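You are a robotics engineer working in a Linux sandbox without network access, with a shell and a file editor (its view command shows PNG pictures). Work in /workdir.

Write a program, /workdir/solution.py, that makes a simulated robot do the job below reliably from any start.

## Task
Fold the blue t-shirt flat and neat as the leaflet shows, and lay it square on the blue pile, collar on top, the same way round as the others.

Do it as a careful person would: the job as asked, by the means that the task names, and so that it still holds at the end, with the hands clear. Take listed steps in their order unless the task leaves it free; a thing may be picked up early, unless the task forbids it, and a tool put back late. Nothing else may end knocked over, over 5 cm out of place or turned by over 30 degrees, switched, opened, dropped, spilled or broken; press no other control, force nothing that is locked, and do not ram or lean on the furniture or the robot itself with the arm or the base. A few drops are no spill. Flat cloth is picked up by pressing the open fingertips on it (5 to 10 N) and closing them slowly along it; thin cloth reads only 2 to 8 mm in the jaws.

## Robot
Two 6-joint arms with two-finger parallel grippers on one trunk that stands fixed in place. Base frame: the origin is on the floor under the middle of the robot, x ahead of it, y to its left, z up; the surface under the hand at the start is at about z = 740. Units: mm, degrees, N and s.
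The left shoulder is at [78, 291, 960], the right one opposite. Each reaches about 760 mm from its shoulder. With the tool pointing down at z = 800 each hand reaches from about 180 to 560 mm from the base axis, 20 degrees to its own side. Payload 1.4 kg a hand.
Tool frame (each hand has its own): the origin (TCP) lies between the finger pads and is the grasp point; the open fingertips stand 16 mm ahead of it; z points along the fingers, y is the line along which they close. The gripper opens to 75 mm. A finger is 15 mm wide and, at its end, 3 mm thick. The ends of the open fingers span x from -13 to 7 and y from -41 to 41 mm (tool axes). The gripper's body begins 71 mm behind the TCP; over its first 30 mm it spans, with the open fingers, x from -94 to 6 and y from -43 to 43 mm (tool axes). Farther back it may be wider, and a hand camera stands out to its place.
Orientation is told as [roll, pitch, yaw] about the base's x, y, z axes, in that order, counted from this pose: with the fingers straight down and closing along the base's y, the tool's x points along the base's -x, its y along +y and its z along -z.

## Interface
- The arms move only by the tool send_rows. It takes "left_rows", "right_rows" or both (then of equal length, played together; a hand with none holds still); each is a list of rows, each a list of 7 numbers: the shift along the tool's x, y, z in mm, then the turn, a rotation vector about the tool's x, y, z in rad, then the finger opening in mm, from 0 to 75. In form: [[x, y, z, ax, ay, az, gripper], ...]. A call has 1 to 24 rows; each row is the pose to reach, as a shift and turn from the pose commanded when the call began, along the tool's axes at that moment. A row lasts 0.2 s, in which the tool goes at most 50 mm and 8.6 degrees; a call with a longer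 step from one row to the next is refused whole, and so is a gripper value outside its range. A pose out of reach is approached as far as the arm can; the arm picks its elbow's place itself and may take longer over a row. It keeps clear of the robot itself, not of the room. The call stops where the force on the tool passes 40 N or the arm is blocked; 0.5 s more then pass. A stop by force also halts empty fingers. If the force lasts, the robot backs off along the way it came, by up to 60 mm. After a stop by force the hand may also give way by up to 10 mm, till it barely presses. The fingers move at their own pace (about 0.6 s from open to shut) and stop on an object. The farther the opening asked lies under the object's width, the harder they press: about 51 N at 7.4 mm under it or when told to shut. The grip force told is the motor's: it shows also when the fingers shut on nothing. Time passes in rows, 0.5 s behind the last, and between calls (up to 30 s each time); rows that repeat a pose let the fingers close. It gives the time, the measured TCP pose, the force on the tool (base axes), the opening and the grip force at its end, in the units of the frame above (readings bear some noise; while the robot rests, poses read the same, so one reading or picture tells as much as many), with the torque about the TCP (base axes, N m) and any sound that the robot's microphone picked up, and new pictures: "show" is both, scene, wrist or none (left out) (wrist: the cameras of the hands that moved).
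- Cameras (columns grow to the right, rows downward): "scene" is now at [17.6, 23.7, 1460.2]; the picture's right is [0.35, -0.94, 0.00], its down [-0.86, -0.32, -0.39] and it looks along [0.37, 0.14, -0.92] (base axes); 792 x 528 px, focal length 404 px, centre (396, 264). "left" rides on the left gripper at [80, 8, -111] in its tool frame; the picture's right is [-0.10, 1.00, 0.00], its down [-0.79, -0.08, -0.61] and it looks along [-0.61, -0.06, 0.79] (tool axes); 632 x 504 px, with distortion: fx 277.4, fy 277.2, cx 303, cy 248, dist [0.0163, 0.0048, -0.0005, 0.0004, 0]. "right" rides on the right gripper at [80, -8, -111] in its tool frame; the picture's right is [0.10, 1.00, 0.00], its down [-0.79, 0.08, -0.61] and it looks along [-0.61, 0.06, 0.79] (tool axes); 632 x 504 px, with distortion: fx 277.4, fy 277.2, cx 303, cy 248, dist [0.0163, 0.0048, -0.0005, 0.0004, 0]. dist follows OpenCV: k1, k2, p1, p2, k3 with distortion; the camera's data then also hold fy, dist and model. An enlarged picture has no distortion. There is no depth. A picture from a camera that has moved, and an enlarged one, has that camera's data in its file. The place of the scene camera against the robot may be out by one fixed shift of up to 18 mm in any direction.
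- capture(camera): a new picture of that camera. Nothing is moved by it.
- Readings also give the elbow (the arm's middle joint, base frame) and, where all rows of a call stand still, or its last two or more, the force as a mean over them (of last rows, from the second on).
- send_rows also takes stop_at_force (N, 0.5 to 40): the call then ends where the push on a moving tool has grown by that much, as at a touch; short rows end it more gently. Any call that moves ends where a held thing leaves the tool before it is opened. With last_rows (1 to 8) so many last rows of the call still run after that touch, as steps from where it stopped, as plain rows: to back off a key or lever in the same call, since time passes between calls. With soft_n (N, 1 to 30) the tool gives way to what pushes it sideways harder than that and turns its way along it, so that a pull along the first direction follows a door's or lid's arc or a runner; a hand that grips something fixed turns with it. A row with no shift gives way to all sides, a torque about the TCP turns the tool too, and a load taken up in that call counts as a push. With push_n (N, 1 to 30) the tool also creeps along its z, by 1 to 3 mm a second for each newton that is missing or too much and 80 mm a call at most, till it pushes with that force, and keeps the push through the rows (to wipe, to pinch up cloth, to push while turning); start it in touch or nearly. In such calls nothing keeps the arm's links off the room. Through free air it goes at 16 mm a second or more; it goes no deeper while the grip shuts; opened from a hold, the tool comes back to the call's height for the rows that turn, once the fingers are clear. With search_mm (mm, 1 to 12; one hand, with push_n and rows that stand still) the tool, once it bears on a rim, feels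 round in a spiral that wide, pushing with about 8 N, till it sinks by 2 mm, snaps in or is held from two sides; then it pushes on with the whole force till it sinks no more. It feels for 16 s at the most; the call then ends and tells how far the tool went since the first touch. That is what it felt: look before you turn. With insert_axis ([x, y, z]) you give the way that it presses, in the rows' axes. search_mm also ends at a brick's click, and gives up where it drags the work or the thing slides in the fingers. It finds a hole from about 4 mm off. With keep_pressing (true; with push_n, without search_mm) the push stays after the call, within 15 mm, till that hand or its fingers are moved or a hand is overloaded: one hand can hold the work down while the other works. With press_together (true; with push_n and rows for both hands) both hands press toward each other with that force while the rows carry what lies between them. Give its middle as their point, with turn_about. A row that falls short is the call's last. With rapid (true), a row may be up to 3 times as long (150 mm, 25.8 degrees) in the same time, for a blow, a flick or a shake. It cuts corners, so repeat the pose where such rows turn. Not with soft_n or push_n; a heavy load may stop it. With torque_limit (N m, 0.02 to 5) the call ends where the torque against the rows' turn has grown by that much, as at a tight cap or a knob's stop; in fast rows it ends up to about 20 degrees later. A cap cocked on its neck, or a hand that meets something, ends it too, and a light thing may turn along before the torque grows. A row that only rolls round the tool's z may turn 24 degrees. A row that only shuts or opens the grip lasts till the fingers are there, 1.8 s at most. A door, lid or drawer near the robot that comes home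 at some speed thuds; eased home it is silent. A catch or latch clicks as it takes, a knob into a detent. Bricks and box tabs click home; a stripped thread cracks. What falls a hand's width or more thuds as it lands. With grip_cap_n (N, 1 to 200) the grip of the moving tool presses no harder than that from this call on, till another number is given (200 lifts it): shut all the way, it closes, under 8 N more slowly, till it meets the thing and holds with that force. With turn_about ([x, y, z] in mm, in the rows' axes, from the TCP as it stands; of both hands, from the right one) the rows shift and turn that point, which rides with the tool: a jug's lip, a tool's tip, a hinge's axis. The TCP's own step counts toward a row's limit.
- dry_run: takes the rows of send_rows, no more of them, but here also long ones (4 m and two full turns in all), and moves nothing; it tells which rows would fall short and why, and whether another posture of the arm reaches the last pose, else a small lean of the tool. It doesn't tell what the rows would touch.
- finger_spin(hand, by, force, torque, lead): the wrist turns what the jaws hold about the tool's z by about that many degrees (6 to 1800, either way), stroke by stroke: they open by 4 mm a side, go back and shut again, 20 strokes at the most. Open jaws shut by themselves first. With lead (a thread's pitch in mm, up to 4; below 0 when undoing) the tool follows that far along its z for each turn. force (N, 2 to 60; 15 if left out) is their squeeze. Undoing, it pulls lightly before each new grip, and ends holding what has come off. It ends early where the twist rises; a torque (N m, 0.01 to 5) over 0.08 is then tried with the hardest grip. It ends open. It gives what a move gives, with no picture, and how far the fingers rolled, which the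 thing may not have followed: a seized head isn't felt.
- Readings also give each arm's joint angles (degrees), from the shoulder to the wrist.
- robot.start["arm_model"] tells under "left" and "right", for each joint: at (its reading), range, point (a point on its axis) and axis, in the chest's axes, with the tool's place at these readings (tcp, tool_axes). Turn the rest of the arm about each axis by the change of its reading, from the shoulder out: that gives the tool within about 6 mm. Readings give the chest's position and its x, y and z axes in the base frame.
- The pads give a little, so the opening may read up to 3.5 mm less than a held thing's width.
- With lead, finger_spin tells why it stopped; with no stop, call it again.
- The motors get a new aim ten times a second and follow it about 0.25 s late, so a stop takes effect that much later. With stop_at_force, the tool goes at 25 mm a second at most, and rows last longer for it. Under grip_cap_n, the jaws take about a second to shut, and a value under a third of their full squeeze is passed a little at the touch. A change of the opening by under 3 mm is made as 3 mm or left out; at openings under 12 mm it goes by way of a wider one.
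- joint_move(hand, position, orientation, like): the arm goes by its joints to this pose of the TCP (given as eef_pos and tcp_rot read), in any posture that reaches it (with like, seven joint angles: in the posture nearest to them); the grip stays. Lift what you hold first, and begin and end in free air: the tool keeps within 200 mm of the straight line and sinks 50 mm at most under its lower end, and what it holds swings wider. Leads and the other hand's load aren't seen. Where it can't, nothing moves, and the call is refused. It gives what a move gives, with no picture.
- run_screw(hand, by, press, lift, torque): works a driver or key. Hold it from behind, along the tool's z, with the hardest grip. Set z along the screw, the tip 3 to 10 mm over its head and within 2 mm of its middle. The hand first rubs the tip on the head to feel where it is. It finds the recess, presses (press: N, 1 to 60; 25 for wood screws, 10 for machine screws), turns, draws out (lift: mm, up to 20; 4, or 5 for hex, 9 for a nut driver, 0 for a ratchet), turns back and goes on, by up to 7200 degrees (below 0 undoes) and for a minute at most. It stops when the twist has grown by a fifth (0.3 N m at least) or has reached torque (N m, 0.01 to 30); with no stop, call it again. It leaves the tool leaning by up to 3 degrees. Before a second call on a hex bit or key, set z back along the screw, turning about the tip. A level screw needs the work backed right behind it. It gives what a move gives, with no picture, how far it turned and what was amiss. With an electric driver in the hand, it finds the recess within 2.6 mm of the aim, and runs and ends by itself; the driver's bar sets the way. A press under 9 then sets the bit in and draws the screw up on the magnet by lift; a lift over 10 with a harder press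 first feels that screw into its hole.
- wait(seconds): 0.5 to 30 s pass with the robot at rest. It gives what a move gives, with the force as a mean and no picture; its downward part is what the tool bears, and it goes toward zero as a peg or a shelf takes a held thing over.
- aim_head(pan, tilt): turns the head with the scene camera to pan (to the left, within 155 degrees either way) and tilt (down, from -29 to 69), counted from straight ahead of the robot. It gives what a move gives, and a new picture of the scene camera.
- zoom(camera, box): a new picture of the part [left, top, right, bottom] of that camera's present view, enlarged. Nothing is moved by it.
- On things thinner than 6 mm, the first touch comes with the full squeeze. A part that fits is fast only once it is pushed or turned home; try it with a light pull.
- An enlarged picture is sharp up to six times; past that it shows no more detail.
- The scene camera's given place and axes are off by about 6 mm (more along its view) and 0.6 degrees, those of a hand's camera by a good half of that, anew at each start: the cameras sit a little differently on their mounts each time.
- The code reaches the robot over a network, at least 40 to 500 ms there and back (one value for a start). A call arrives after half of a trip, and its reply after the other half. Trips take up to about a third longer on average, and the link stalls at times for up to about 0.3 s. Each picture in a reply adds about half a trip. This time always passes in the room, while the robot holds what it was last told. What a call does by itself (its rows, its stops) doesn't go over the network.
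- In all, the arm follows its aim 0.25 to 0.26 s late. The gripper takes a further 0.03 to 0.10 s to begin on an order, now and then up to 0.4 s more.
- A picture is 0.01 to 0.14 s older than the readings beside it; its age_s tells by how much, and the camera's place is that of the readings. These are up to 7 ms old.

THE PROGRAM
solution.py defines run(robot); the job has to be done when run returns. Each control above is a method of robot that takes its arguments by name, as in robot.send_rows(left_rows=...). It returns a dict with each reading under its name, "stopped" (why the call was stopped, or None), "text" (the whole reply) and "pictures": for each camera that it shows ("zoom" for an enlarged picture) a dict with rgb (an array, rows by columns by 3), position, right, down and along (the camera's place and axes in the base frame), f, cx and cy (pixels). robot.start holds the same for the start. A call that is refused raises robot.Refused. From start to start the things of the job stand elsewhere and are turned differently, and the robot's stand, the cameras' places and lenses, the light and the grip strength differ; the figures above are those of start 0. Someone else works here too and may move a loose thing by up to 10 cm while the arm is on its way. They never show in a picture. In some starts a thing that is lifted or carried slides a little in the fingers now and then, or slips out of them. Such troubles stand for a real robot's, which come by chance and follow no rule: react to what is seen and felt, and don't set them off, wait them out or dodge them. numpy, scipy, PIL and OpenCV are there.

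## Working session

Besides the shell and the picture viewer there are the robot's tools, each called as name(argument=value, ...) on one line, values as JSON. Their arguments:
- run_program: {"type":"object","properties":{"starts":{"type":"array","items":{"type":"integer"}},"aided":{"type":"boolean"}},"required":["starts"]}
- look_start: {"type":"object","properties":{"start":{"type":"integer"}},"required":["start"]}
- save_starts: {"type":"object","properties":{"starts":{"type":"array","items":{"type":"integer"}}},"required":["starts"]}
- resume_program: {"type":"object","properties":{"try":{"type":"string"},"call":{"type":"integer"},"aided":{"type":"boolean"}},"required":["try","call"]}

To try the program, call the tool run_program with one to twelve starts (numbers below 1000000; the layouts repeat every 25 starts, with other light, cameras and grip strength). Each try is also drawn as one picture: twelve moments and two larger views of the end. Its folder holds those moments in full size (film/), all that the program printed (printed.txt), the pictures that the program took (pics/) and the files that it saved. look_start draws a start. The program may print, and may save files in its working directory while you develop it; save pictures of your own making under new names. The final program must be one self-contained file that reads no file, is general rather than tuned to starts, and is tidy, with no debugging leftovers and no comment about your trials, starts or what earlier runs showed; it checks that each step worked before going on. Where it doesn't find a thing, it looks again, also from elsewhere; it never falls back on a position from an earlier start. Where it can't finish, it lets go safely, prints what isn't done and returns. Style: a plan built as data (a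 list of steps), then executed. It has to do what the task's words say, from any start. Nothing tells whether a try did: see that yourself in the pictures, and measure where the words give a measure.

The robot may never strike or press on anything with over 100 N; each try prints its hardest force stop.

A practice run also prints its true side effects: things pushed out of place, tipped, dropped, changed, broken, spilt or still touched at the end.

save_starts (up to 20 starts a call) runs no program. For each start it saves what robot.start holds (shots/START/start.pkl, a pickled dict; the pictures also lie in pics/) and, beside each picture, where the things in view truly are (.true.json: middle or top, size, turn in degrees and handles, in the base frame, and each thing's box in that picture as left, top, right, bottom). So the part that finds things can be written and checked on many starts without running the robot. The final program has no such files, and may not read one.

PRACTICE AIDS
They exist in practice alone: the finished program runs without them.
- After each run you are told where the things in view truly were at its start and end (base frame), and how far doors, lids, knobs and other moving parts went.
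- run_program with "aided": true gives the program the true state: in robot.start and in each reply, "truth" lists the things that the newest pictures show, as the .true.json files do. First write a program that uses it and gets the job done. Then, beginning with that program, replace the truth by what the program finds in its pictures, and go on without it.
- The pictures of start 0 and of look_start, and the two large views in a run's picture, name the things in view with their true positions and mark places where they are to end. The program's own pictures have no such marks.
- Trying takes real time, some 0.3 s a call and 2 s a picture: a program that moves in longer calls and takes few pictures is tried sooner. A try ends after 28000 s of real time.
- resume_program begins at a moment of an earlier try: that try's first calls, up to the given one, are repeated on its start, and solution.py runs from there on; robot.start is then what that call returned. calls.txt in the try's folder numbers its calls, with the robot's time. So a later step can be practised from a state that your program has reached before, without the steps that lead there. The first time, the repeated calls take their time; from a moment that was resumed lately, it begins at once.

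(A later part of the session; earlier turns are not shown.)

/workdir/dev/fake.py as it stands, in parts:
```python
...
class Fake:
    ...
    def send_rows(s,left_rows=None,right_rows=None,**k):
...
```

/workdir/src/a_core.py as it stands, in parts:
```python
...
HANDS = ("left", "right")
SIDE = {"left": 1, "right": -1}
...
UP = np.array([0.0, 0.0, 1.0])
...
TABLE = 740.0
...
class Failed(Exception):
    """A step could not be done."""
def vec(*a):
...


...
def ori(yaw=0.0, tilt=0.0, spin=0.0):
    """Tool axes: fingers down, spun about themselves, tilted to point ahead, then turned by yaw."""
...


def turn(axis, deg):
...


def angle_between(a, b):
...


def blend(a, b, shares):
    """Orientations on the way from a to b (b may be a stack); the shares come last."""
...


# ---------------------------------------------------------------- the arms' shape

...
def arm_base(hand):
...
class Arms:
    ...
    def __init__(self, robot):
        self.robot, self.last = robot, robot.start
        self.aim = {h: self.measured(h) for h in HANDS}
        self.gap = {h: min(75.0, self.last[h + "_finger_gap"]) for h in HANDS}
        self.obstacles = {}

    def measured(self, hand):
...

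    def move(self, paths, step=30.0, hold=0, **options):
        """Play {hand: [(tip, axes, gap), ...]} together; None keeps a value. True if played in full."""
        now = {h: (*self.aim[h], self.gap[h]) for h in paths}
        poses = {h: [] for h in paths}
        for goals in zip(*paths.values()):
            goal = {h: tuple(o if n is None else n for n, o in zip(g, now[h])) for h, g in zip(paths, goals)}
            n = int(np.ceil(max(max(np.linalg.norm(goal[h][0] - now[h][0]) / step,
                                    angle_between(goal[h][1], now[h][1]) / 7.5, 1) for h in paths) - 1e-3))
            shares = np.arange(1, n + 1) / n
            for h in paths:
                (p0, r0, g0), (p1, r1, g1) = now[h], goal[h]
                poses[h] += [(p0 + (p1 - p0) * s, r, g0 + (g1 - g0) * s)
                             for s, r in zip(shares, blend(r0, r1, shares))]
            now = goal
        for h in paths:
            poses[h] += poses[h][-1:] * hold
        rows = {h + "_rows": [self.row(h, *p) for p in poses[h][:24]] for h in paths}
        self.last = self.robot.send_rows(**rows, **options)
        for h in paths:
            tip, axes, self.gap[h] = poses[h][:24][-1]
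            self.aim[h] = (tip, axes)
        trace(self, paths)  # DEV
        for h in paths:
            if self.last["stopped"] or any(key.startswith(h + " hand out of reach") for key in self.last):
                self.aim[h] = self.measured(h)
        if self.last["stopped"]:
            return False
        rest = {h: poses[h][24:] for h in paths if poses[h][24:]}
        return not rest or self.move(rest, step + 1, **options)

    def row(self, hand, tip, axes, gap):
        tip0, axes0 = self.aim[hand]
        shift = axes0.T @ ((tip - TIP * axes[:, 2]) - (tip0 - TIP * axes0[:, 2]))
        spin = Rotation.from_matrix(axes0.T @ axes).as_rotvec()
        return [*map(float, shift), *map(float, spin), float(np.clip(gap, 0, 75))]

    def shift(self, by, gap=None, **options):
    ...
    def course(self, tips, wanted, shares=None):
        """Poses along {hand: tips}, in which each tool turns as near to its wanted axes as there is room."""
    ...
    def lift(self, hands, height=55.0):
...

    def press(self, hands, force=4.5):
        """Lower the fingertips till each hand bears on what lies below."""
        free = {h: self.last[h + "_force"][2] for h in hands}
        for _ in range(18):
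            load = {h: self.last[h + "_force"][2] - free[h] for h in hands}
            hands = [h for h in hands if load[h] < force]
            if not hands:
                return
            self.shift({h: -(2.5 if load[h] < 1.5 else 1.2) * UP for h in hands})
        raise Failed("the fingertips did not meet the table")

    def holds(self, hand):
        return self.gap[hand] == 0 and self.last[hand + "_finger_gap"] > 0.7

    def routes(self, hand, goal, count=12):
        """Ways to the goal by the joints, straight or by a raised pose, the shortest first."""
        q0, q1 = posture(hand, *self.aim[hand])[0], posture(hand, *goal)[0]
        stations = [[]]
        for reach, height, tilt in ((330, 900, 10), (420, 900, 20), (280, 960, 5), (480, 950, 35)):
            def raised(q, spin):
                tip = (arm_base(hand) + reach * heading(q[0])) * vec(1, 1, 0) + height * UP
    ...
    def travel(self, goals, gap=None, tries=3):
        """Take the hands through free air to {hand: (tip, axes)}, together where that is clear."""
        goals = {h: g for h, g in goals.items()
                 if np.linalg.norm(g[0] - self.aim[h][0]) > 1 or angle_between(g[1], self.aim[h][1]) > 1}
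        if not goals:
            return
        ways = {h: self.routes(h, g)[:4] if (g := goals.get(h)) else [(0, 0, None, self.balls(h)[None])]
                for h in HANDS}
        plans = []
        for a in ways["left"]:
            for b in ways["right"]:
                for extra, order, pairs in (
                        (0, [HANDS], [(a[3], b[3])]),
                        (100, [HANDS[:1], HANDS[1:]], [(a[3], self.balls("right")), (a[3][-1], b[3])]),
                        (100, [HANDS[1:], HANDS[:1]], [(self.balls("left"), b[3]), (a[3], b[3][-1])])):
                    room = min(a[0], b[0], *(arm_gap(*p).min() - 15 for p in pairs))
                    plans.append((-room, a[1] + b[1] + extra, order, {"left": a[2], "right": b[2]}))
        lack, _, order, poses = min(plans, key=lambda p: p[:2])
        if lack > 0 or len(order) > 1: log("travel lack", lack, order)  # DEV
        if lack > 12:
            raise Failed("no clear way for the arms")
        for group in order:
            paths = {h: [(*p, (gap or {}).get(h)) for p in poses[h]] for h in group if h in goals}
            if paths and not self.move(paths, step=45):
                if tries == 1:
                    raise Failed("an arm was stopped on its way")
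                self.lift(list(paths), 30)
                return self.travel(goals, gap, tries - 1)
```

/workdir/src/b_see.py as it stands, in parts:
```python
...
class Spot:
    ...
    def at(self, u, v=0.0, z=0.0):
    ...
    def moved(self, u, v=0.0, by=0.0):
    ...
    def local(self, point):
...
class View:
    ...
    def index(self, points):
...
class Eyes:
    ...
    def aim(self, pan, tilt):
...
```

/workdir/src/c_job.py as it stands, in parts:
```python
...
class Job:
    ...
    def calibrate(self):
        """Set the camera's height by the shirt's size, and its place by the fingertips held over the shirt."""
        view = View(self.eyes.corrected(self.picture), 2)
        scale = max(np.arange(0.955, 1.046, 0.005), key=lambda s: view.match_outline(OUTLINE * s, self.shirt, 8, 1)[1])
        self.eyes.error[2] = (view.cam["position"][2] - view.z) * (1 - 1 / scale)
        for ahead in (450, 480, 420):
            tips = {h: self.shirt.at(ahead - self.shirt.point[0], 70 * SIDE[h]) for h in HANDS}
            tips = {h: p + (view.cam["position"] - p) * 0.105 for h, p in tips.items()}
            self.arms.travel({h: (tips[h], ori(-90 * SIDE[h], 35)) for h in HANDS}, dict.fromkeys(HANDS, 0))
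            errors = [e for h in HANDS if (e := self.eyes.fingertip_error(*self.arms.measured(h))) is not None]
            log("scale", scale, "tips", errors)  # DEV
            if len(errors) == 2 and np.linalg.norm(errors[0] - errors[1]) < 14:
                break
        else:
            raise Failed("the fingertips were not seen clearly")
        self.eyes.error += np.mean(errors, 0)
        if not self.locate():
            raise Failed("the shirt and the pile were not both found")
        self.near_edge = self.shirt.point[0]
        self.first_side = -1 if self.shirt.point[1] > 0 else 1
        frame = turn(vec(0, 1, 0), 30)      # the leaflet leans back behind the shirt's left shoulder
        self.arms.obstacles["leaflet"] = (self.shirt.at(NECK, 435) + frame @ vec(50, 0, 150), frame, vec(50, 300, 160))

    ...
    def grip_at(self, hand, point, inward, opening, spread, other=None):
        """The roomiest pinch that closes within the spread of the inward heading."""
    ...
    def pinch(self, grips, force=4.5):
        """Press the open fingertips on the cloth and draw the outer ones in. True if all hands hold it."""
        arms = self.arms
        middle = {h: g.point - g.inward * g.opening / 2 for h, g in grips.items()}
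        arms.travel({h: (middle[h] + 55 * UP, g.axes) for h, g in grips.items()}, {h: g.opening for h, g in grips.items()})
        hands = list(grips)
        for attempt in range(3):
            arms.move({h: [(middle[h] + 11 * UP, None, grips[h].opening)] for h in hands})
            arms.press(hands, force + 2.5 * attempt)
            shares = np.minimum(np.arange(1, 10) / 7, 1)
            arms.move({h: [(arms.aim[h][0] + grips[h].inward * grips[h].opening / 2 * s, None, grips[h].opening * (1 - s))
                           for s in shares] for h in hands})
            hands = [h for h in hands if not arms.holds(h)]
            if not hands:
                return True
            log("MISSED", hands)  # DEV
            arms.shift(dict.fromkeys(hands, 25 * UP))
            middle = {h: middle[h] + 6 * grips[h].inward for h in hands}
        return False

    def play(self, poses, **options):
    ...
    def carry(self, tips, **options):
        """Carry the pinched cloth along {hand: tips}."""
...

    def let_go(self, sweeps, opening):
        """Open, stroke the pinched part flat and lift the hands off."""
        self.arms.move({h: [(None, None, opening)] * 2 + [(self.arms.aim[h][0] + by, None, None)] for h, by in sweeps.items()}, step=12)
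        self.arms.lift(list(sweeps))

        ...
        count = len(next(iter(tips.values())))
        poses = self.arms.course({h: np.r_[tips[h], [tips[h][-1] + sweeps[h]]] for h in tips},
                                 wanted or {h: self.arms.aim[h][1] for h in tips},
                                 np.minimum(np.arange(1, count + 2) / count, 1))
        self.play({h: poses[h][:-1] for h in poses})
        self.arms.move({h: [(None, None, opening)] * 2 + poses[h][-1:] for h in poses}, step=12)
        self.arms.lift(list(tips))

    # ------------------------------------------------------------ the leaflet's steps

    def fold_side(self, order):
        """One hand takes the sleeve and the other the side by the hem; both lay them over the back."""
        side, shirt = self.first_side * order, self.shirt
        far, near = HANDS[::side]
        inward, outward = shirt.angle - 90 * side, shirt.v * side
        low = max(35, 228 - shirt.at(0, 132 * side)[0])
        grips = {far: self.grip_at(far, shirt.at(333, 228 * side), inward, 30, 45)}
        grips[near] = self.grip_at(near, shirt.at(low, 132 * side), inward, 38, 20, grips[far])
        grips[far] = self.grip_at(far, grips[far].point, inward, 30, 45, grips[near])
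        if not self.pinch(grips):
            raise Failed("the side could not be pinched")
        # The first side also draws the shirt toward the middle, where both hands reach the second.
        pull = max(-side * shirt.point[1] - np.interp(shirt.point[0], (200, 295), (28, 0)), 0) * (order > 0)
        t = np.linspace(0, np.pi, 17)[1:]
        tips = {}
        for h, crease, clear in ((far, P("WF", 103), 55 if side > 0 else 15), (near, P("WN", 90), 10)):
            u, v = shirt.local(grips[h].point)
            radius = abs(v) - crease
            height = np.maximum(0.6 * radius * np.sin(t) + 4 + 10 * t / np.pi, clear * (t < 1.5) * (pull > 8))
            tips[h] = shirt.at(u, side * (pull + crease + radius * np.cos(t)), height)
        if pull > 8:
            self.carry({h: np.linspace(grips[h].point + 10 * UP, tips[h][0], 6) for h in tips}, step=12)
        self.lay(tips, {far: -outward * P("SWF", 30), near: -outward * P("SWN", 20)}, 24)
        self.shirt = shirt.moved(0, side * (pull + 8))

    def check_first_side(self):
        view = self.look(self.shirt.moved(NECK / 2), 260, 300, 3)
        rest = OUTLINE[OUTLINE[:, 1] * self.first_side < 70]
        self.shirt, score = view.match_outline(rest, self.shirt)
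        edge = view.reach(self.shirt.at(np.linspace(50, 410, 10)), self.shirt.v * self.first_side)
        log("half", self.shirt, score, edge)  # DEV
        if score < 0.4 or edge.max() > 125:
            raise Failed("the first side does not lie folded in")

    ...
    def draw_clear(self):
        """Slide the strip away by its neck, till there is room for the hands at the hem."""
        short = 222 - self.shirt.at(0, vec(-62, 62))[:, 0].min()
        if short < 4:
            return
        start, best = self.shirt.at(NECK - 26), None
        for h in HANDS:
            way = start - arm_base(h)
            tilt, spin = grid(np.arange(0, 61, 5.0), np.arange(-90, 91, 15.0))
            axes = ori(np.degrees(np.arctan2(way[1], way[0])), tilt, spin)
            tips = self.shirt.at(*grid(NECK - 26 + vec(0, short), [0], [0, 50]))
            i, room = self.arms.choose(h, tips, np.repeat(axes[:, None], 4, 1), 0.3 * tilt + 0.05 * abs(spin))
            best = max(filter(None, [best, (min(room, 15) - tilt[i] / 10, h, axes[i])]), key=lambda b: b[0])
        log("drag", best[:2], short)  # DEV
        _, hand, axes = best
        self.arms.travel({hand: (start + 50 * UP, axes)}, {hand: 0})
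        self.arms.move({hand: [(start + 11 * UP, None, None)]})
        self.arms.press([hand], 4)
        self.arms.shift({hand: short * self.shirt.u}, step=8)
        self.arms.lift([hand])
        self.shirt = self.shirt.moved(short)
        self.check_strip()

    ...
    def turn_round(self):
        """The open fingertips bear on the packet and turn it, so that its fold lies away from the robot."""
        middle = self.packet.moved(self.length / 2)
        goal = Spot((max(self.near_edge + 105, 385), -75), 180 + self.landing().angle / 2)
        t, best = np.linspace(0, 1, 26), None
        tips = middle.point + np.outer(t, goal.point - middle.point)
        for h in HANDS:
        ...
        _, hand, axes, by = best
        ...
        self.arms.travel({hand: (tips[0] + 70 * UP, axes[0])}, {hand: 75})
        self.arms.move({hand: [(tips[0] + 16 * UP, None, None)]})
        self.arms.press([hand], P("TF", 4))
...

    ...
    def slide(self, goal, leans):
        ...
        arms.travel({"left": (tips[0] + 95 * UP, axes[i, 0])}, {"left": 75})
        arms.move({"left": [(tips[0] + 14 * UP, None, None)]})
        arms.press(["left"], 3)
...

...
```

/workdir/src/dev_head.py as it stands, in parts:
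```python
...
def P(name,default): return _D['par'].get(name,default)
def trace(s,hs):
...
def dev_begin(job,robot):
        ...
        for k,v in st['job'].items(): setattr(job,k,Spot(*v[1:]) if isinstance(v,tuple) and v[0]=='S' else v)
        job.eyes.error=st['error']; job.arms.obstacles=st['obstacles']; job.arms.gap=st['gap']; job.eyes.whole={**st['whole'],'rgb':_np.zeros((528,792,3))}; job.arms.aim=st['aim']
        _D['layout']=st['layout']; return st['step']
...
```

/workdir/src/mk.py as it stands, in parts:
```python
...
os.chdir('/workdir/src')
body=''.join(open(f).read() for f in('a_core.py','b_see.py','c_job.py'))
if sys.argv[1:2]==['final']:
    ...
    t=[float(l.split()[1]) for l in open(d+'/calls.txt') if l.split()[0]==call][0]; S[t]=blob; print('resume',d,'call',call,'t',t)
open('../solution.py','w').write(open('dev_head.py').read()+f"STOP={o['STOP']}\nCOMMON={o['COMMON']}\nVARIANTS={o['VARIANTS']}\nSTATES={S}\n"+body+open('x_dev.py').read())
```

View /workdir/pics/m.png

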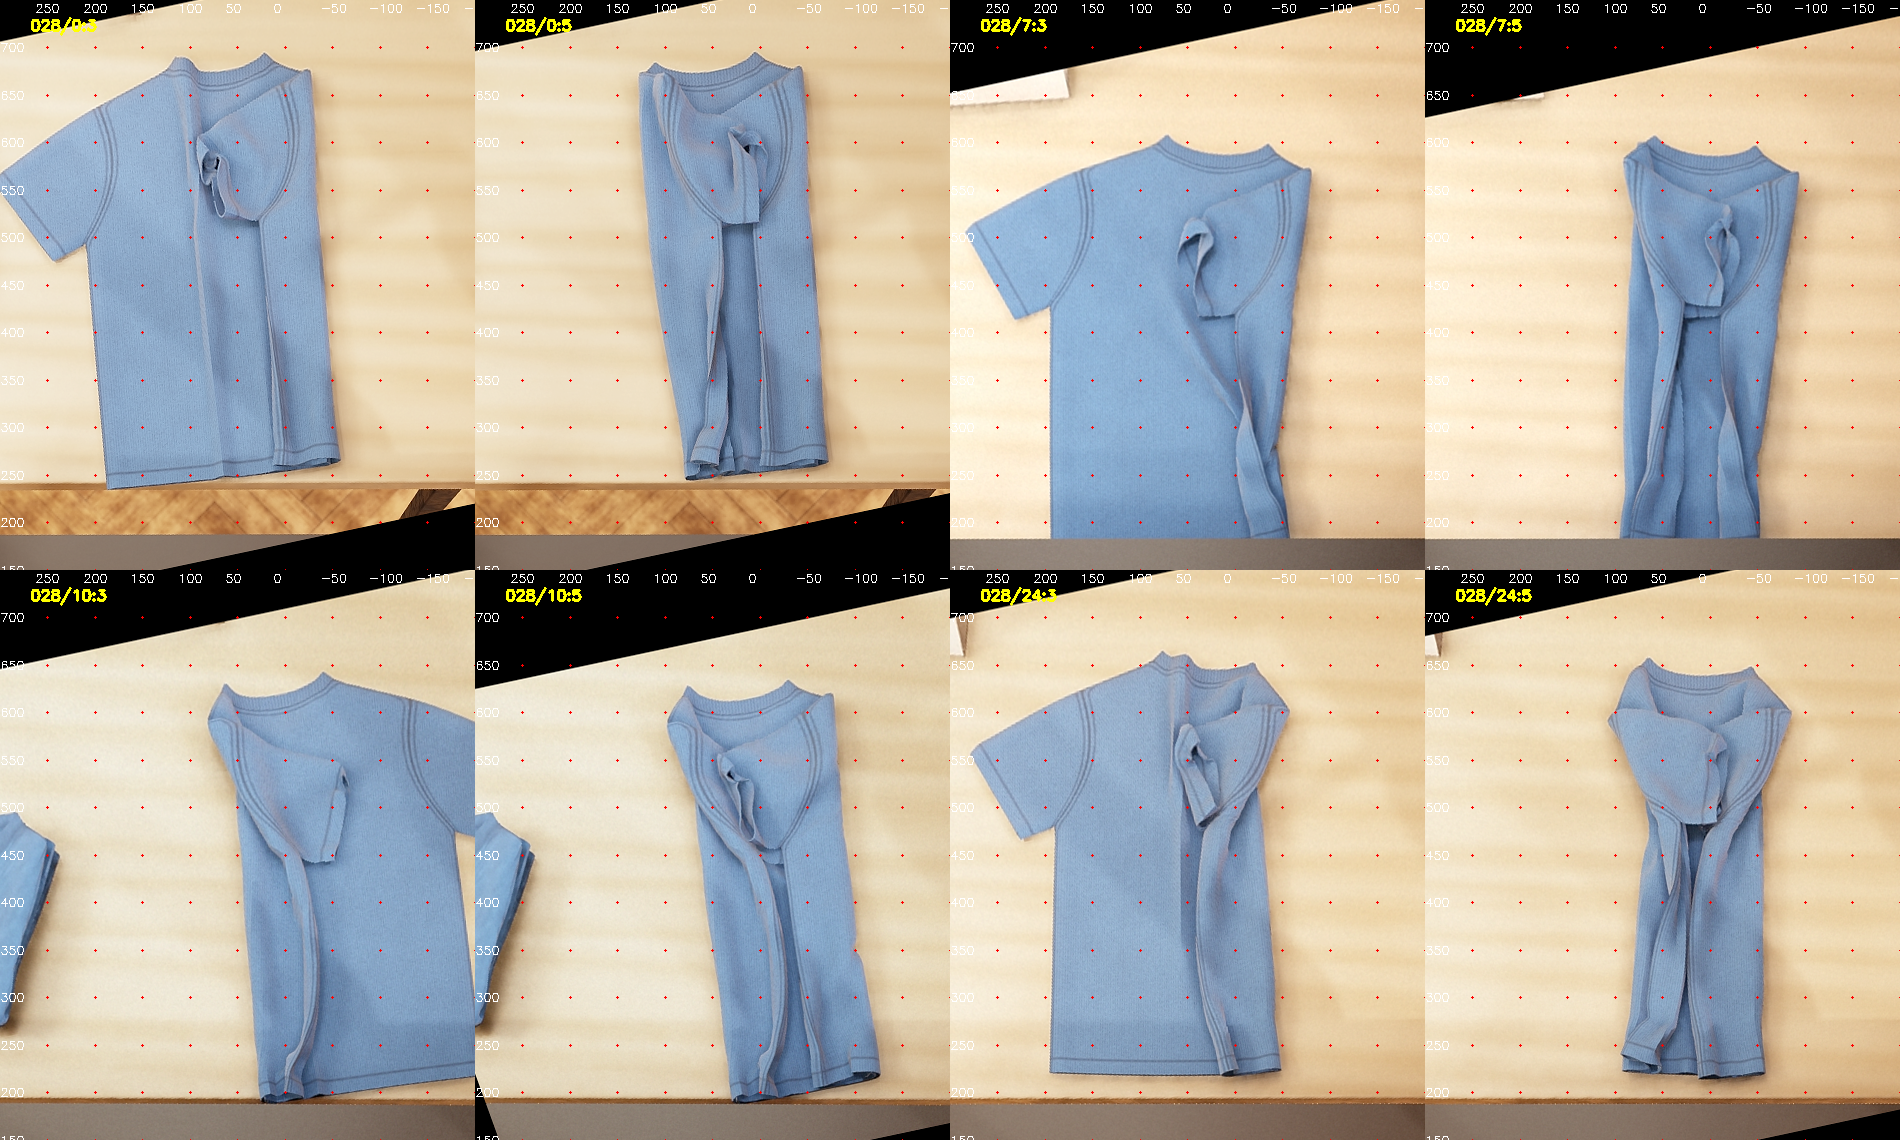

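```bash
cd /workdir/src; python3 - <<'EOF'
s=open('a_core.py').read()
a=s.index('    def move(self'); b=s.index('    def row(self')
s=s[:a]+'''    def move(self, paths, step=30.0, hold=0, smooth=False, **options):
        """Play {hand: [(tip, axes, gap), ...]} together; None keeps a value. True if played in full."""
        knots = {h: [(*self.aim[h], self.gap[h])] for h in paths}
        for h, path in paths.items():
            for goal in path:
                knots[h].append(tuple(old if new is None else new for new, old in zip(goal, knots[h][-1])))
        spans = np.max([[max(np.linalg.norm(a[0] - b[0]) / step, angle_between(a[1], b[1]) / 7.5, 0.01)
                         for a, b in zip(k, k[1:])] for k in knots.values()], 0)
        marks = np.r_[0, np.cumsum(spans if smooth else np.ceil(spans - 1e-3))]
        places = np.interp(np.linspace(0, marks[-1], int(np.ceil(marks[-1])) + 1)[1:], marks, np.arange(len(marks)))
        places = np.r_[places, places[-1:].repeat(hold)]
        for first in range(0, len(places), 24):
            poses = {h: [pose_between(knots[h], place) for place in places[first:first + 24]] for h in paths}
            self.last = self.robot.send_rows(**{h + "_rows": [self.row(h, *p) for p in poses[h]] for h in paths}, **options)
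            cut_short = self.last["stopped"] or "out of reach" in self.last["text"]
            for h in paths:
                tip, axes, self.gap[h] = poses[h][-1]
                self.aim[h] = (tip, axes)
                if cut_short and np.linalg.norm(self.measured(h)[0] - tip) > 4:
                    self.aim[h] = self.measured(h)
            trace(self, paths)  # DEV
            if self.last["stopped"]:
                return False
        return True

'''+s[b:]
s=s.replace('''# ---------------------------------------------------------------- the arms' shape''','''def pose_between(poses, place):
    """The (tip, axes, gap) at a place along a list of them."""
    i = min(int(place), len(poses) - 2)
    (p0, r0, g0), (p1, r1, g1), share = poses[i], poses[i + 1], place - i
    return p0 + (p1 - p0) * share, blend(r0, r1, [share])[0], g0 + (g1 - g0) * share


# ---------------------------------------------------------------- the arms' shape''')
a=s.index('    def press(self'); b=s.index('    def holds(self')
s=s[:a]+'''    def press(self, hands, force=4.5):
        """Lower the fingertips till each hand bears on what lies below, and note the height felt there."""
        free = {h: min(self.last[h + "_force"][2], 1.0) for h in hands}
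        stride = {h: np.clip(np.hypot(*(self.aim[h][0] - arm_base(h))[:2]) / 150, 2, 3.5) for h in hands}
        for _ in range(16):
            load = {h: self.last[h + "_force"][2] - free[h] for h in hands}
            steps = {h: -stride[h] * (1 if load[h] < force - 2.5 else 0.5) * UP for h in hands if load[h] < force}
            if not steps:
                for h in hands:
                    self.ground[h] = self.measured(h)[0][2] - self.droop(h, self.gap[h])
                return
            self.shift(steps)
            free.update({h: -np.inf for h in hands if h not in steps})
        raise Failed("the fingertips did not meet the table")

    def droop(self, hand, gap):
        """How far the lower fingertip stands under the point between the two."""
        return abs(self.aim[hand][1][2, 1]) * gap / 2

'''+s[b:]
s=s.replace("        self.obstacles = {}\n","        self.obstacles, self.ground = {}, dict.fromkeys(HANDS, TABLE)\n")
s=s.replace('''            if paths and not self.move(paths, step=45):
                if tries == 1:
                    raise Failed("an arm was stopped on its way")
                self.lift(list(paths), 30)
                return self.travel(goals, gap, tries - 1)
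''','''            if paths and not self.move(paths, step=48, smooth=True):
                if tries == 1:
                    raise Failed("an arm was stopped on its way")
                self.lift(list(paths), 30)
                return self.travel(goals, gap, tries - 1)
        astray = [h for h in goals if np.linalg.norm(self.measured(h)[0] - goals[h][0]) > 7]
        if astray and tries > 1:
            self.aim.update({h: self.measured(h) for h in astray})
            self.travel(goals, gap, 1)
''')
open('a_core.py','w').write(s)

s=open('c_job.py').read()
s=s.replace('''            self.arms.travel({h: (tips[h], ori(-90 * SIDE[h], 35)) for h in HANDS}, dict.fromkeys(HANDS, 0))''','''            axes = {h: turn(vec(0, 1, 0), 12) @ ori(-90 * SIDE[h], 35) for h in HANDS}
            self.arms.travel({h: (tips[h], axes[h]) for h in HANDS}, dict.fromkeys(HANDS, 0))''').replace("for ahead in (450, 480, 420):","for ahead in (430, 460, 400):").replace("errors[1]) < 14","errors[1]) < 18")
s=s.replace("arms.move({h: [(middle[h] + 11 * UP, None, grips[h].opening)] for h in hands})","arms.move({h: [(middle[h] + (8 + arms.droop(h, grips[h].opening)) * UP, None, grips[h].opening)] for h in hands})")
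a=s.index('    def let_go('); b=s.index('    # ------------------------------------------------------------ the leaflet')
s=s[:a]+'''    def let_go(self, sweeps, opening, axes=None):
        """Open, stroke the pinched part flat and lift the hands off."""
        tips = {h: self.arms.aim[h][0] + self.arms.droop(h, opening) * UP for h in sweeps}
        self.arms.move({h: [(tips[h], None, opening)] * 2 + [(tips[h] + by, None, None)] for h, by in sweeps.items()}, step=12)
        self.arms.lift(list(sweeps))

    def lay(self, tips, sweeps, opening, wanted=None):
        """Carry the cloth along {hand: tips} and leave it there."""
        count = len(next(iter(tips.values())))
        poses = self.arms.course({h: np.r_[tips[h], [tips[h][-1] + sweeps[h]]] for h in tips},
                                 wanted or {h: self.arms.aim[h][1] for h in tips},
                                 np.minimum(np.arange(1, count + 2) / count, 1))
        self.play({h: poses[h][:-1] for h in poses})
        self.let_go(sweeps, opening)

'''+s[b:]
a=s.index('        grips = {far: self.grip_at(far, shirt.at(333'); b=s.index('    def check_first_side')
s=s[:a]+'''        wide = P("ON", 36)
        grips = {far: self.grip_at(far, shirt.at(333, 228 * side), inward, 30, 45)}
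        grips[near] = self.grip_at(near, shirt.at(low, (168 - wide) * side), inward, wide, 20, grips[far])
        grips[far] = self.grip_at(far, grips[far].point, inward, 30, 45, grips[near])
        if not self.pinch(grips):
            raise Failed("the side could not be pinched")
        # The first side also draws the shirt toward the middle, where both hands reach the second.
        pull = max(-side * shirt.point[1] - np.interp(shirt.point[0], (200, 295), (28, 0)), 0) * (order > 0)
        t = np.linspace(0, np.pi, 17)[1:]
        tips = {}
        for h, crease, arch, clear in ((far, P("WF", 92), P("HF", 85), 55 if side > 0 else 15), (near, P("WN", 88), P("HN", 42), 10)):
            u, v = shirt.local(self.arms.measured(h)[0])
            height = np.maximum(arch * np.sin(t) + 3 + (P("EN", 15) - 3) * t / np.pi, clear * (t < 1.5) * (pull > 8))
            tips[h] = shirt.at(u, side * (pull + crease + (abs(v) - crease) * np.cos(t)), height + self.arms.ground[h] - TABLE)
        if pull > 8:
            self.carry({h: np.linspace(self.arms.measured(h)[0] + 8 * UP, tips[h][0], 6) for h in tips}, step=12)
        self.lay(tips, {far: -outward * P("SWF", 25), near: -outward * P("SWN", 20)}, 24)
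        self.shirt = shirt.moved(0, side * (pull + 8))

'''+s[b:]
s=s.replace("self.arms.move({hand: [(start + 11 * UP, None, None)]})","self.arms.move({hand: [(start + 9 * UP, None, None)]})").replace("(tips[0] + 16 * UP, None, None)","(tips[0] + 12 * UP, None, None)").replace("(tips[0] + 14 * UP, None, None)","(tips[0] + (7 + arms.droop(\"left\", 75)) * UP, None, None)")
open('c_job.py','w').write(s)
s=open('dev_head.py').read()
s=s.replace("job.arms.aim=st['aim']","job.arms.aim=st['aim']")
open('dev_head.py','w').write(s)
EOF
grep -n "text" ../dev/fake.py | head -3; python3 mk.py; time python3 fake.py
```

```text
12:        r=dict(s.start); r['text']=''; r['clock']=round(s.t,1)
0 t 203 cpu 2 {('left joint', 150): -4.3} {}
1 t 211 cpu 2 {('left joint', 190): -3.6} {'2course': -1.0, '4course': -1.0}
2 t 215 cpu 2 {} {}
3 t 212 cpu 2 {} {'2course': -1.0, '4course': -1.0}
4 t 215 cpu 2 {('left joint', 160): -4.3, ('left joint', 170): -3.6} {}
5 t 217 cpu 2 {('left joint', 160): -4.3, ('left joint', 170): -3.7} {}
6 t 216 cpu 2 {('left joint', 160): -4.3, ('left joint', 170): -3.6} {'2course': -1.0}
7 t 219 cpu 2 {} {}
8 t 201 cpu 2 {('left joint', 140): -11.9, ('left joint', 150): -11.5, ('left joint', 190): -7.4} {'12abreast': -2.0}
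9 t 215 cpu 2 {('left joint', 160): -4.3, ('left joint', 170): -3.6} {'2course': -1.0}
10 t 214 cpu 2 {('left joint', 160): -4.3, ('left joint', 170): -3.6} {}
11 t 211 cpu 2 {} {'2course': -1.0, '4course': -1.0}
12 t 206 cpu 2 {('left joint', 120): -2.9, ('left joint', 140): -11.9, ('left joint', 150): -11.7} {'12abreast': -2.0}
13 t 216 cpu 2 {} {'2course': -1.0}
14 t 201 cpu 2 {('left joint', 140): -7.0, ('left joint', 150): -6.8} {'12abreast': -2.0}
15 t 195 cpu 2 {('left joint', 140): -4.3, ('left joint', 150): -3.7} {}
16 t 210 cpu 2 {} {'2course': -1.0, '4course': -1.0}
17 t 197 cpu 2 {} {}
18 t 216 cpu 2 {} {'4course': -1.0}
19 t 214 cpu 2 {} {'2course': -1.0}
20 t 214 cpu 2 {('left joint', 190): -0.4} {'2course': -1.0}
21 t 211 cpu 2 {('left joint', 160): -4.3} {'2course': -1.0, '4course': -1.0}
22 t 199 cpu 2 {('left joint', 140): -4.3, ('left joint', 150): -3.9, ('left joint', 190): -1.9} {}
23 t 217 cpu 2 {} {}
24 t 221 cpu 2 {('left joint', 160): -4.3, ('left joint', 170): -4.1} {'2course': -1.0}
real	0m27.025s
user	0m50.038s
sys	0m1.381s
```

```bash
cd /workdir/src && wc -l *.py && cat a_core.py
```

```text
  311 a_core.py
  198 b_see.py
  410 c_job.py
   46 dev_head.py
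   37 fake.py
   16 mk.py
   14 pin.py
   28 sheet.py
    1 x_dev.py
 1061 total
from collections import namedtuple

import numpy as np
import cv2
from scipy.spatial.transform import Rotation

HANDS = ("left", "right")
SIDE = {"left": 1, "right": -1}
OTHER = {"left": "right", "right": "left"}
UP = np.array([0.0, 0.0, 1.0])
DOWN = np.diag([-1.0, 1.0, -1.0])   # tool axes with the fingers straight down
TABLE = 740.0
TIP = 16.0                          # fingertips ahead of the TCP


class Failed(Exception):
    """A step could not be done."""


def vec(*a):
    return np.array(a, float)


def dot(a, b):
    return (a * b).sum(-1)


def heading(deg):
    return vec(np.cos(np.radians(deg)), np.sin(np.radians(deg)), 0)


def wrap(deg, period=360.0):
    return (deg + period / 2) % period - period / 2


def ori(yaw=0.0, tilt=0.0, spin=0.0):
    """Tool axes: fingers down, spun about themselves, tilted to point ahead, then turned by yaw."""
    a = np.stack(np.broadcast_arrays(yaw, -np.asarray(tilt), spin), -1)
    m = Rotation.from_euler("ZYZ", a.reshape(-1, 3), degrees=True).as_matrix()
    return m.reshape(a.shape[:-1] + (3, 3)) @ DOWN


def turn(axis, deg):
    return Rotation.from_rotvec(np.radians(deg) * np.asarray(axis, float)).as_matrix()


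def angle_between(a, b):
    return np.degrees(np.arccos(np.clip(((a * b).sum((-1, -2)) - 1) / 2, -1, 1)))


def blend(a, b, shares):
    """Orientations on the way from a to b (b may be a stack); the shares come last."""
    w = Rotation.from_matrix((a.T @ b).reshape(-1, 3, 3)).as_rotvec()
    w = w[:, None] * np.asarray(shares, float)[:, None]
    return (a @ Rotation.from_rotvec(w.reshape(-1, 3)).as_matrix()).reshape(b.shape[:-2] + (-1, 3, 3))


def pose_between(poses, place):
    """The (tip, axes, gap) at a place along a list of them."""
    i = min(int(place), len(poses) - 2)
    (p0, r0, g0), (p1, r1, g1), share = poses[i], poses[i + 1], place - i
    return p0 + (p1 - p0) * share, blend(r0, r1, [share])[0], g0 + (g1 - g0) * share


# ---------------------------------------------------------------- the arms' shape

SHOULDER_OUT, UPPER, FORE, FORE_UP, WRIST = 20.0, 264.0, 245.0, 60.0, 74.0
WRIST_IN_TOOL = vec(-44.3, 0, -166.3 - TIP)
PLATE = (vec(-200, -440, 700), vec(166, 440, 840))      # the stand that carries both arms
HAND_BALLS = np.array([[97, 0, -128, 24], [50, 0, -132, 12], [-15, -22, -102, 24], [-15, 22, -102, 24],
                       [-72, -22, -102, 24], [-72, 22, -102, 24], [-20, -32, -76, 18], [-20, 32, -76, 18],
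                       [-44, 0, -141, 36], [-44, 0, -182, 38], [-10, 0, -40, 14]], float)
RADII = np.r_[50, 50, 42, 42, 42, 45, 55, 50, 50, 45, 40, 40, 40, 36, 36, HAND_BALLS[:, 3]]
OUTER = slice(8, None)                                  # forearm, wrist and hand


def arm_base(hand):
    return vec(60, 300 * SIDE[hand], 960)


def posture(hand, tip, axes):
    """Elbow-up solution: joint angles, margin to the joints' ends and balls that cover the arm."""
    tip, x = np.broadcast_arrays(tip, axes[..., 0])
    axes = np.broadcast_to(axes, tip.shape + (3,))
    y, z = axes[..., 1], axes[..., 2]
    base = arm_base(hand)
    wrist = tip + axes @ WRIST_IN_TOOL
    q1 = np.arctan2(wrist[..., 1] - base[1], wrist[..., 0] - base[0])
    out = np.stack([np.cos(q1), np.sin(q1), 0 * q1], -1)
    side = np.cross(UP, out)
    link = z - dot(z, side)[..., None] * side
    link /= np.linalg.norm(link, axis=-1, keepdims=True) + 1e-9
    back = np.cross(link, side)
    shoulder, pitch = base + SHOULDER_OUT * out, wrist - WRIST * link
    far, high = dot(pitch - shoulder, out), (pitch - shoulder)[..., 2]
    span, fore = np.hypot(far, high), np.hypot(FORE, FORE_UP)
    a = np.arctan2(high, far) + np.arccos(np.clip((UPPER**2 + span**2 - fore**2) / (2 * UPPER * span), -1, 1))
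    elbow = shoulder + UPPER * (np.cos(a)[..., None] * out + np.sin(a)[..., None] * UP)
    b = np.arctan2((pitch - elbow)[..., 2], dot(pitch - elbow, out)) - np.arctan2(FORE_UP, FORE)
    q = np.degrees(np.stack([q1, np.pi / 2 - a, a - b, b - np.arctan2(link[..., 2], dot(link, out)),
                             np.arcsin(np.clip(dot(z, side), -1, 1)),
                             np.arctan2(dot(y, back), -dot(x, back))], -1))
    margin = np.minimum((vec(140, 88, 175, 88, 88, 118) - abs(q)).min(-1), (UPPER + fore - span) / 1.5)
    crook = elbow + FORE_UP * (np.cos(b)[..., None] * UP - np.sin(b)[..., None] * out)
    balls = [base - 70 * UP + 0 * out]
    balls += [shoulder + (elbow - shoulder) * t for t in np.linspace(0, 1, 6)]
    balls += [crook + (pitch - crook) * t for t in np.linspace(0, 1, 6)]
    balls += [wrist + 40 * back, wrist + 70 * back]
    on_hand = tip[..., None, :] + np.einsum("...ij,kj->...ki", axes, HAND_BALLS[:, :3])
    return q, margin, np.concatenate([np.stack(balls, -2), on_hand], -2)


def pose_at(hand, q):
    """Fingertip and tool axes at these joint angles."""
    out, side = heading(q[0]), heading(q[0] + 90)
    upper, fore, link = (turn(side, d) @ out for d in (q[1] - 90, q[1] + q[2] - 90, q[1] + q[2] + q[3] - 90))
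    back = np.cross(link, side)
    z = turn(back, q[4]) @ link
    x = turn(z, q[5]) @ -back
    axes = np.stack([x, np.cross(z, x), z], -1)
    wrist = (arm_base(hand) + SHOULDER_OUT * out + UPPER * upper + FORE * fore
             + FORE_UP * np.cross(fore, side) + WRIST * link)
    return wrist - axes @ WRIST_IN_TOOL, axes


def box_gap(points, low, high):
    return np.linalg.norm(np.maximum(np.maximum(low - points, points - high), 0), axis=-1)


def arm_gap(a, b):
    gaps = np.linalg.norm(a[..., :, None, :] - b[..., None, :, :], axis=-1) - RADII[:, None] - RADII
    return gaps.min((-1, -2))


def grid(*ranges):
    return [g.ravel() for g in np.meshgrid(*ranges, indexing="ij")]


class Arms:
    """Moves both hands along fingertip paths that are checked against the robot and the room."""

    def __init__(self, robot):
        self.robot, self.last = robot, robot.start
        self.aim = {h: self.measured(h) for h in HANDS}
        self.gap = {h: min(75.0, self.last[h + "_finger_gap"]) for h in HANDS}
        self.obstacles, self.ground = {}, dict.fromkeys(HANDS, TABLE)

    def measured(self, hand):
        axes = Rotation.from_euler("xyz", self.last[hand + "_tcp_rot"], degrees=True).as_matrix() @ DOWN
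        return np.array(self.last[hand + "_eef_pos"]) + TIP * axes[:, 2], axes

    def balls(self, hand):
        return posture(hand, *self.aim[hand])[2]

    def slack(self, hand, tip, axes):
        """Least room to spare (0 is just enough) to joint ends, stand, table and other things."""
        _, margin, balls = posture(hand, tip, axes)
        outer, radii = balls[..., OUTER, :], RADII[OUTER]
        room = [3 * (margin - 3), (box_gap(outer, *PLATE) - radii).min(-1) - 12,
                (outer[..., :-1, 2] - radii[:-1]).min(-1) - TABLE - 12]
        for centre, frame, half in self.obstacles.values():
            room.append((box_gap((outer - centre) @ frame, -half, half) - radii)[..., :-1].min(-1) - 10)
        return np.min(room, 0), balls

    def choose(self, hand, tips, options, cost, other=None):
        """Index and spare room of the best run of orientations (one per tip): cheap and roomy."""
        order = np.argsort(cost)
        best = (np.inf, None, None)
        for i in range(0, len(order), 100):
            part = order[i:i + 100]
            if cost[part[0]] >= best[0]:
                break
            room, balls = self.slack(hand, tips[part] if tips.ndim == 3 else tips, options[part])
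            room = room.min(-1)
            if other is not None:
                keep = room > -25
                room[keep] = np.minimum(room[keep], (arm_gap(balls[keep], other).min(-1) - 20) / 2)
            total = cost[part] + 0.6 * np.maximum(18 - room, 0) + 20 * np.maximum(-room, 0)
            best = min(best, (total.min(), part[total.argmin()], room[total.argmin()]), key=lambda b: b[0])
        return best[1:]

    def move(self, paths, step=30.0, hold=0, smooth=False, **options):
        """Play {hand: [(tip, axes, gap), ...]} together; None keeps a value. True if played in full."""
        knots = {h: [(*self.aim[h], self.gap[h])] for h in paths}
        for h, path in paths.items():
            for goal in path:
                knots[h].append(tuple(old if new is None else new for new, old in zip(goal, knots[h][-1])))
        spans = np.max([[max(np.linalg.norm(a[0] - b[0]) / step, angle_between(a[1], b[1]) / 7.5, 0.01)
                         for a, b in zip(k, k[1:])] for k in knots.values()], 0)
        marks = np.r_[0, np.cumsum(spans if smooth else np.ceil(spans - 1e-3))]
        places = np.interp(np.linspace(0, marks[-1], int(np.ceil(marks[-1])) + 1)[1:], marks, np.arange(len(marks)))
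        places = np.r_[places, places[-1:].repeat(hold)]
        for first in range(0, len(places), 24):
            poses = {h: [pose_between(knots[h], place) for place in places[first:first + 24]] for h in paths}
            self.last = self.robot.send_rows(**{h + "_rows": [self.row(h, *p) for p in poses[h]] for h in paths}, **options)
            cut_short = self.last["stopped"] or "out of reach" in self.last["text"]
            for h in paths:
                tip, axes, self.gap[h] = poses[h][-1]
                self.aim[h] = (tip, axes)
                if cut_short and np.linalg.norm(self.measured(h)[0] - tip) > 4:
                    self.aim[h] = self.measured(h)
            trace(self, paths)  # DEV
            if self.last["stopped"]:
                return False
        return True

    def row(self, hand, tip, axes, gap):
        tip0, axes0 = self.aim[hand]
        shift = axes0.T @ ((tip - TIP * axes[:, 2]) - (tip0 - TIP * axes0[:, 2]))
        spin = Rotation.from_matrix(axes0.T @ axes).as_rotvec()
        return [*map(float, shift), *map(float, spin), float(np.clip(gap, 0, 75))]

    def shift(self, by, gap=None, **options):
        return self.move({h: [(self.aim[h][0] + d, None, gap)] for h, d in by.items()}, **options)

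    def course(self, tips, wanted, shares=None):
        """Poses along {hand: tips}, in which each tool turns as near to its wanted axes as there is room."""
        turns = np.stack(grid(*[np.arange(-75, 76, 15.0)] * 3), -1)
        turns = turns[np.linalg.norm(turns, axis=1) <= 100]
        hands, poses = list(tips), {}
        balls = {h: None if h in tips else self.balls(h) for h in HANDS}
        for h in hands + hands[:-1]:
            ends = Rotation.from_rotvec(np.radians(turns)).as_matrix() @ wanted[h]
            options = blend(self.aim[h][1], ends, np.linspace(0, 1, len(tips[h]) + 1)[1:] if shares is None else shares)
            i, room = self.choose(h, tips[h], options, np.linalg.norm(turns, axis=1), balls[OTHER[h]])
            log("course", h, turns[i], "room", round(room))  # DEV
            balls[h] = posture(h, tips[h], options[i])[2]
            poses[h] = [(tip, axes, None) for tip, axes in zip(tips[h], options[i])]
        return poses

    def lift(self, hands, height=55.0):
        tips = {h: self.aim[h][0] + np.outer([0.5, 1], height * UP) for h in hands}
        return self.move(self.course(tips, {h: self.aim[h][1] for h in hands}), step=20)

    def press(self, hands, force=4.5):
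        """Lower the fingertips till each hand bears on what lies below, and note the height felt there."""
        free = {h: min(self.last[h + "_force"][2], 1.0) for h in hands}
        stride = {h: np.clip(np.hypot(*(self.aim[h][0] - arm_base(h))[:2]) / 150, 2, 3.5) for h in hands}
        for _ in range(16):
            load = {h: self.last[h + "_force"][2] - free[h] for h in hands}
            steps = {h: -stride[h] * (1 if load[h] < force - 2.5 else 0.5) * UP for h in hands if load[h] < force}
            if not steps:
                for h in hands:
                    self.ground[h] = self.measured(h)[0][2] - self.droop(h, self.gap[h])
                return
            self.shift(steps)
            free.update({h: -np.inf for h in hands if h not in steps})
        raise Failed("the fingertips did not meet the table")

    def droop(self, hand, gap):
        """How far the lower fingertip stands under the point between the two."""
        return abs(self.aim[hand][1][2, 1]) * gap / 2

    def holds(self, hand):
        return self.gap[hand] == 0 and self.last[hand + "_finger_gap"] > 0.7

    def routes(self, hand, goal, count=12):
        """Ways to the goal by the joints, straight or by a raised pose, the shortest first."""
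        q0, q1 = posture(hand, *self.aim[hand])[0], posture(hand, *goal)[0]
        stations = [[]]
        for reach, height, tilt in ((330, 900, 10), (420, 900, 20), (280, 960, 5), (480, 950, 35)):
            def raised(q, spin):
                tip = (arm_base(hand) + reach * heading(q[0])) * vec(1, 1, 0) + height * UP
                return np.r_[posture(hand, tip, ori(q[0], tilt))[0][:5], spin]
            stations += [[raised((q0 + q1) / 2, (q0[5] + q1[5]) / 2)], [raised(q1, q1[5])], [raised(q0, q0[5])],
                         [raised(q0, q0[5]), raised(q1, q1[5])]]
        found = []
        for via in stations:
            knots = np.array([q0, *via, q1])
            length = np.r_[0, np.cumsum(np.linalg.norm(np.diff(knots, axis=0) * vec(2, 1, 1, .6, .6, .4), axis=1) + 1e-6)]
            at = np.linspace(0, length[-1], count + 1)[1:]
            poses = [pose_at(hand, q) for q in np.stack([np.interp(at, length, k) for k in knots.T], -1)]
            tips, axes = np.array([p[0] for p in poses]), np.array([p[1] for p in poses])
            room, balls = self.slack(hand, tips, axes)
            floor = min(self.aim[hand][0][2], goal[0][2], TABLE + 110) - 4
            ends = min(self.slack(hand, *self.aim[hand])[0], room[-1], 0)
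            found.append((min(room.min() - ends + 3, tips[:, 2].min() - floor, 0), length[-1], poses, balls))
        return sorted(found, key=lambda r: (-r[0], r[1]))

    def travel(self, goals, gap=None, tries=3):
        """Take the hands through free air to {hand: (tip, axes)}, together where that is clear."""
        goals = {h: g for h, g in goals.items()
                 if np.linalg.norm(g[0] - self.aim[h][0]) > 1 or angle_between(g[1], self.aim[h][1]) > 1}
        if not goals:
            return
        ways = {h: self.routes(h, g)[:4] if (g := goals.get(h)) else [(0, 0, None, self.balls(h)[None])]
                for h in HANDS}
        plans = []
        for a in ways["left"]:
            for b in ways["right"]:
                for extra, order, pairs in (
                        (0, [HANDS], [(a[3], b[3])]),
                        (100, [HANDS[:1], HANDS[1:]], [(a[3], self.balls("right")), (a[3][-1], b[3])]),
                        (100, [HANDS[1:], HANDS[:1]], [(self.balls("left"), b[3]), (a[3], b[3][-1])])):
                    room = min(a[0], b[0], *(arm_gap(*p).min() - 15 for p in pairs))
                    plans.append((-room, a[1] + b[1] + extra, order, {"left": a[2], "right": b[2]}))
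        lack, _, order, poses = min(plans, key=lambda p: p[:2])
        if lack > 0 or len(order) > 1: log("travel lack", lack, order)  # DEV
        if lack > 12:
            raise Failed("no clear way for the arms")
        for group in order:
            paths = {h: [(*p, (gap or {}).get(h)) for p in poses[h]] for h in group if h in goals}
            if paths and not self.move(paths, step=48, smooth=True):
                if tries == 1:
                    raise Failed("an arm was stopped on its way")
                self.lift(list(paths), 30)
                return self.travel(goals, gap, tries - 1)
        astray = [h for h in goals if np.linalg.norm(self.measured(h)[0] - goals[h][0]) > 7]
        if astray and tries > 1:
            self.aim.update({h: self.measured(h) for h in astray})
            self.travel(goals, gap, 1)
```

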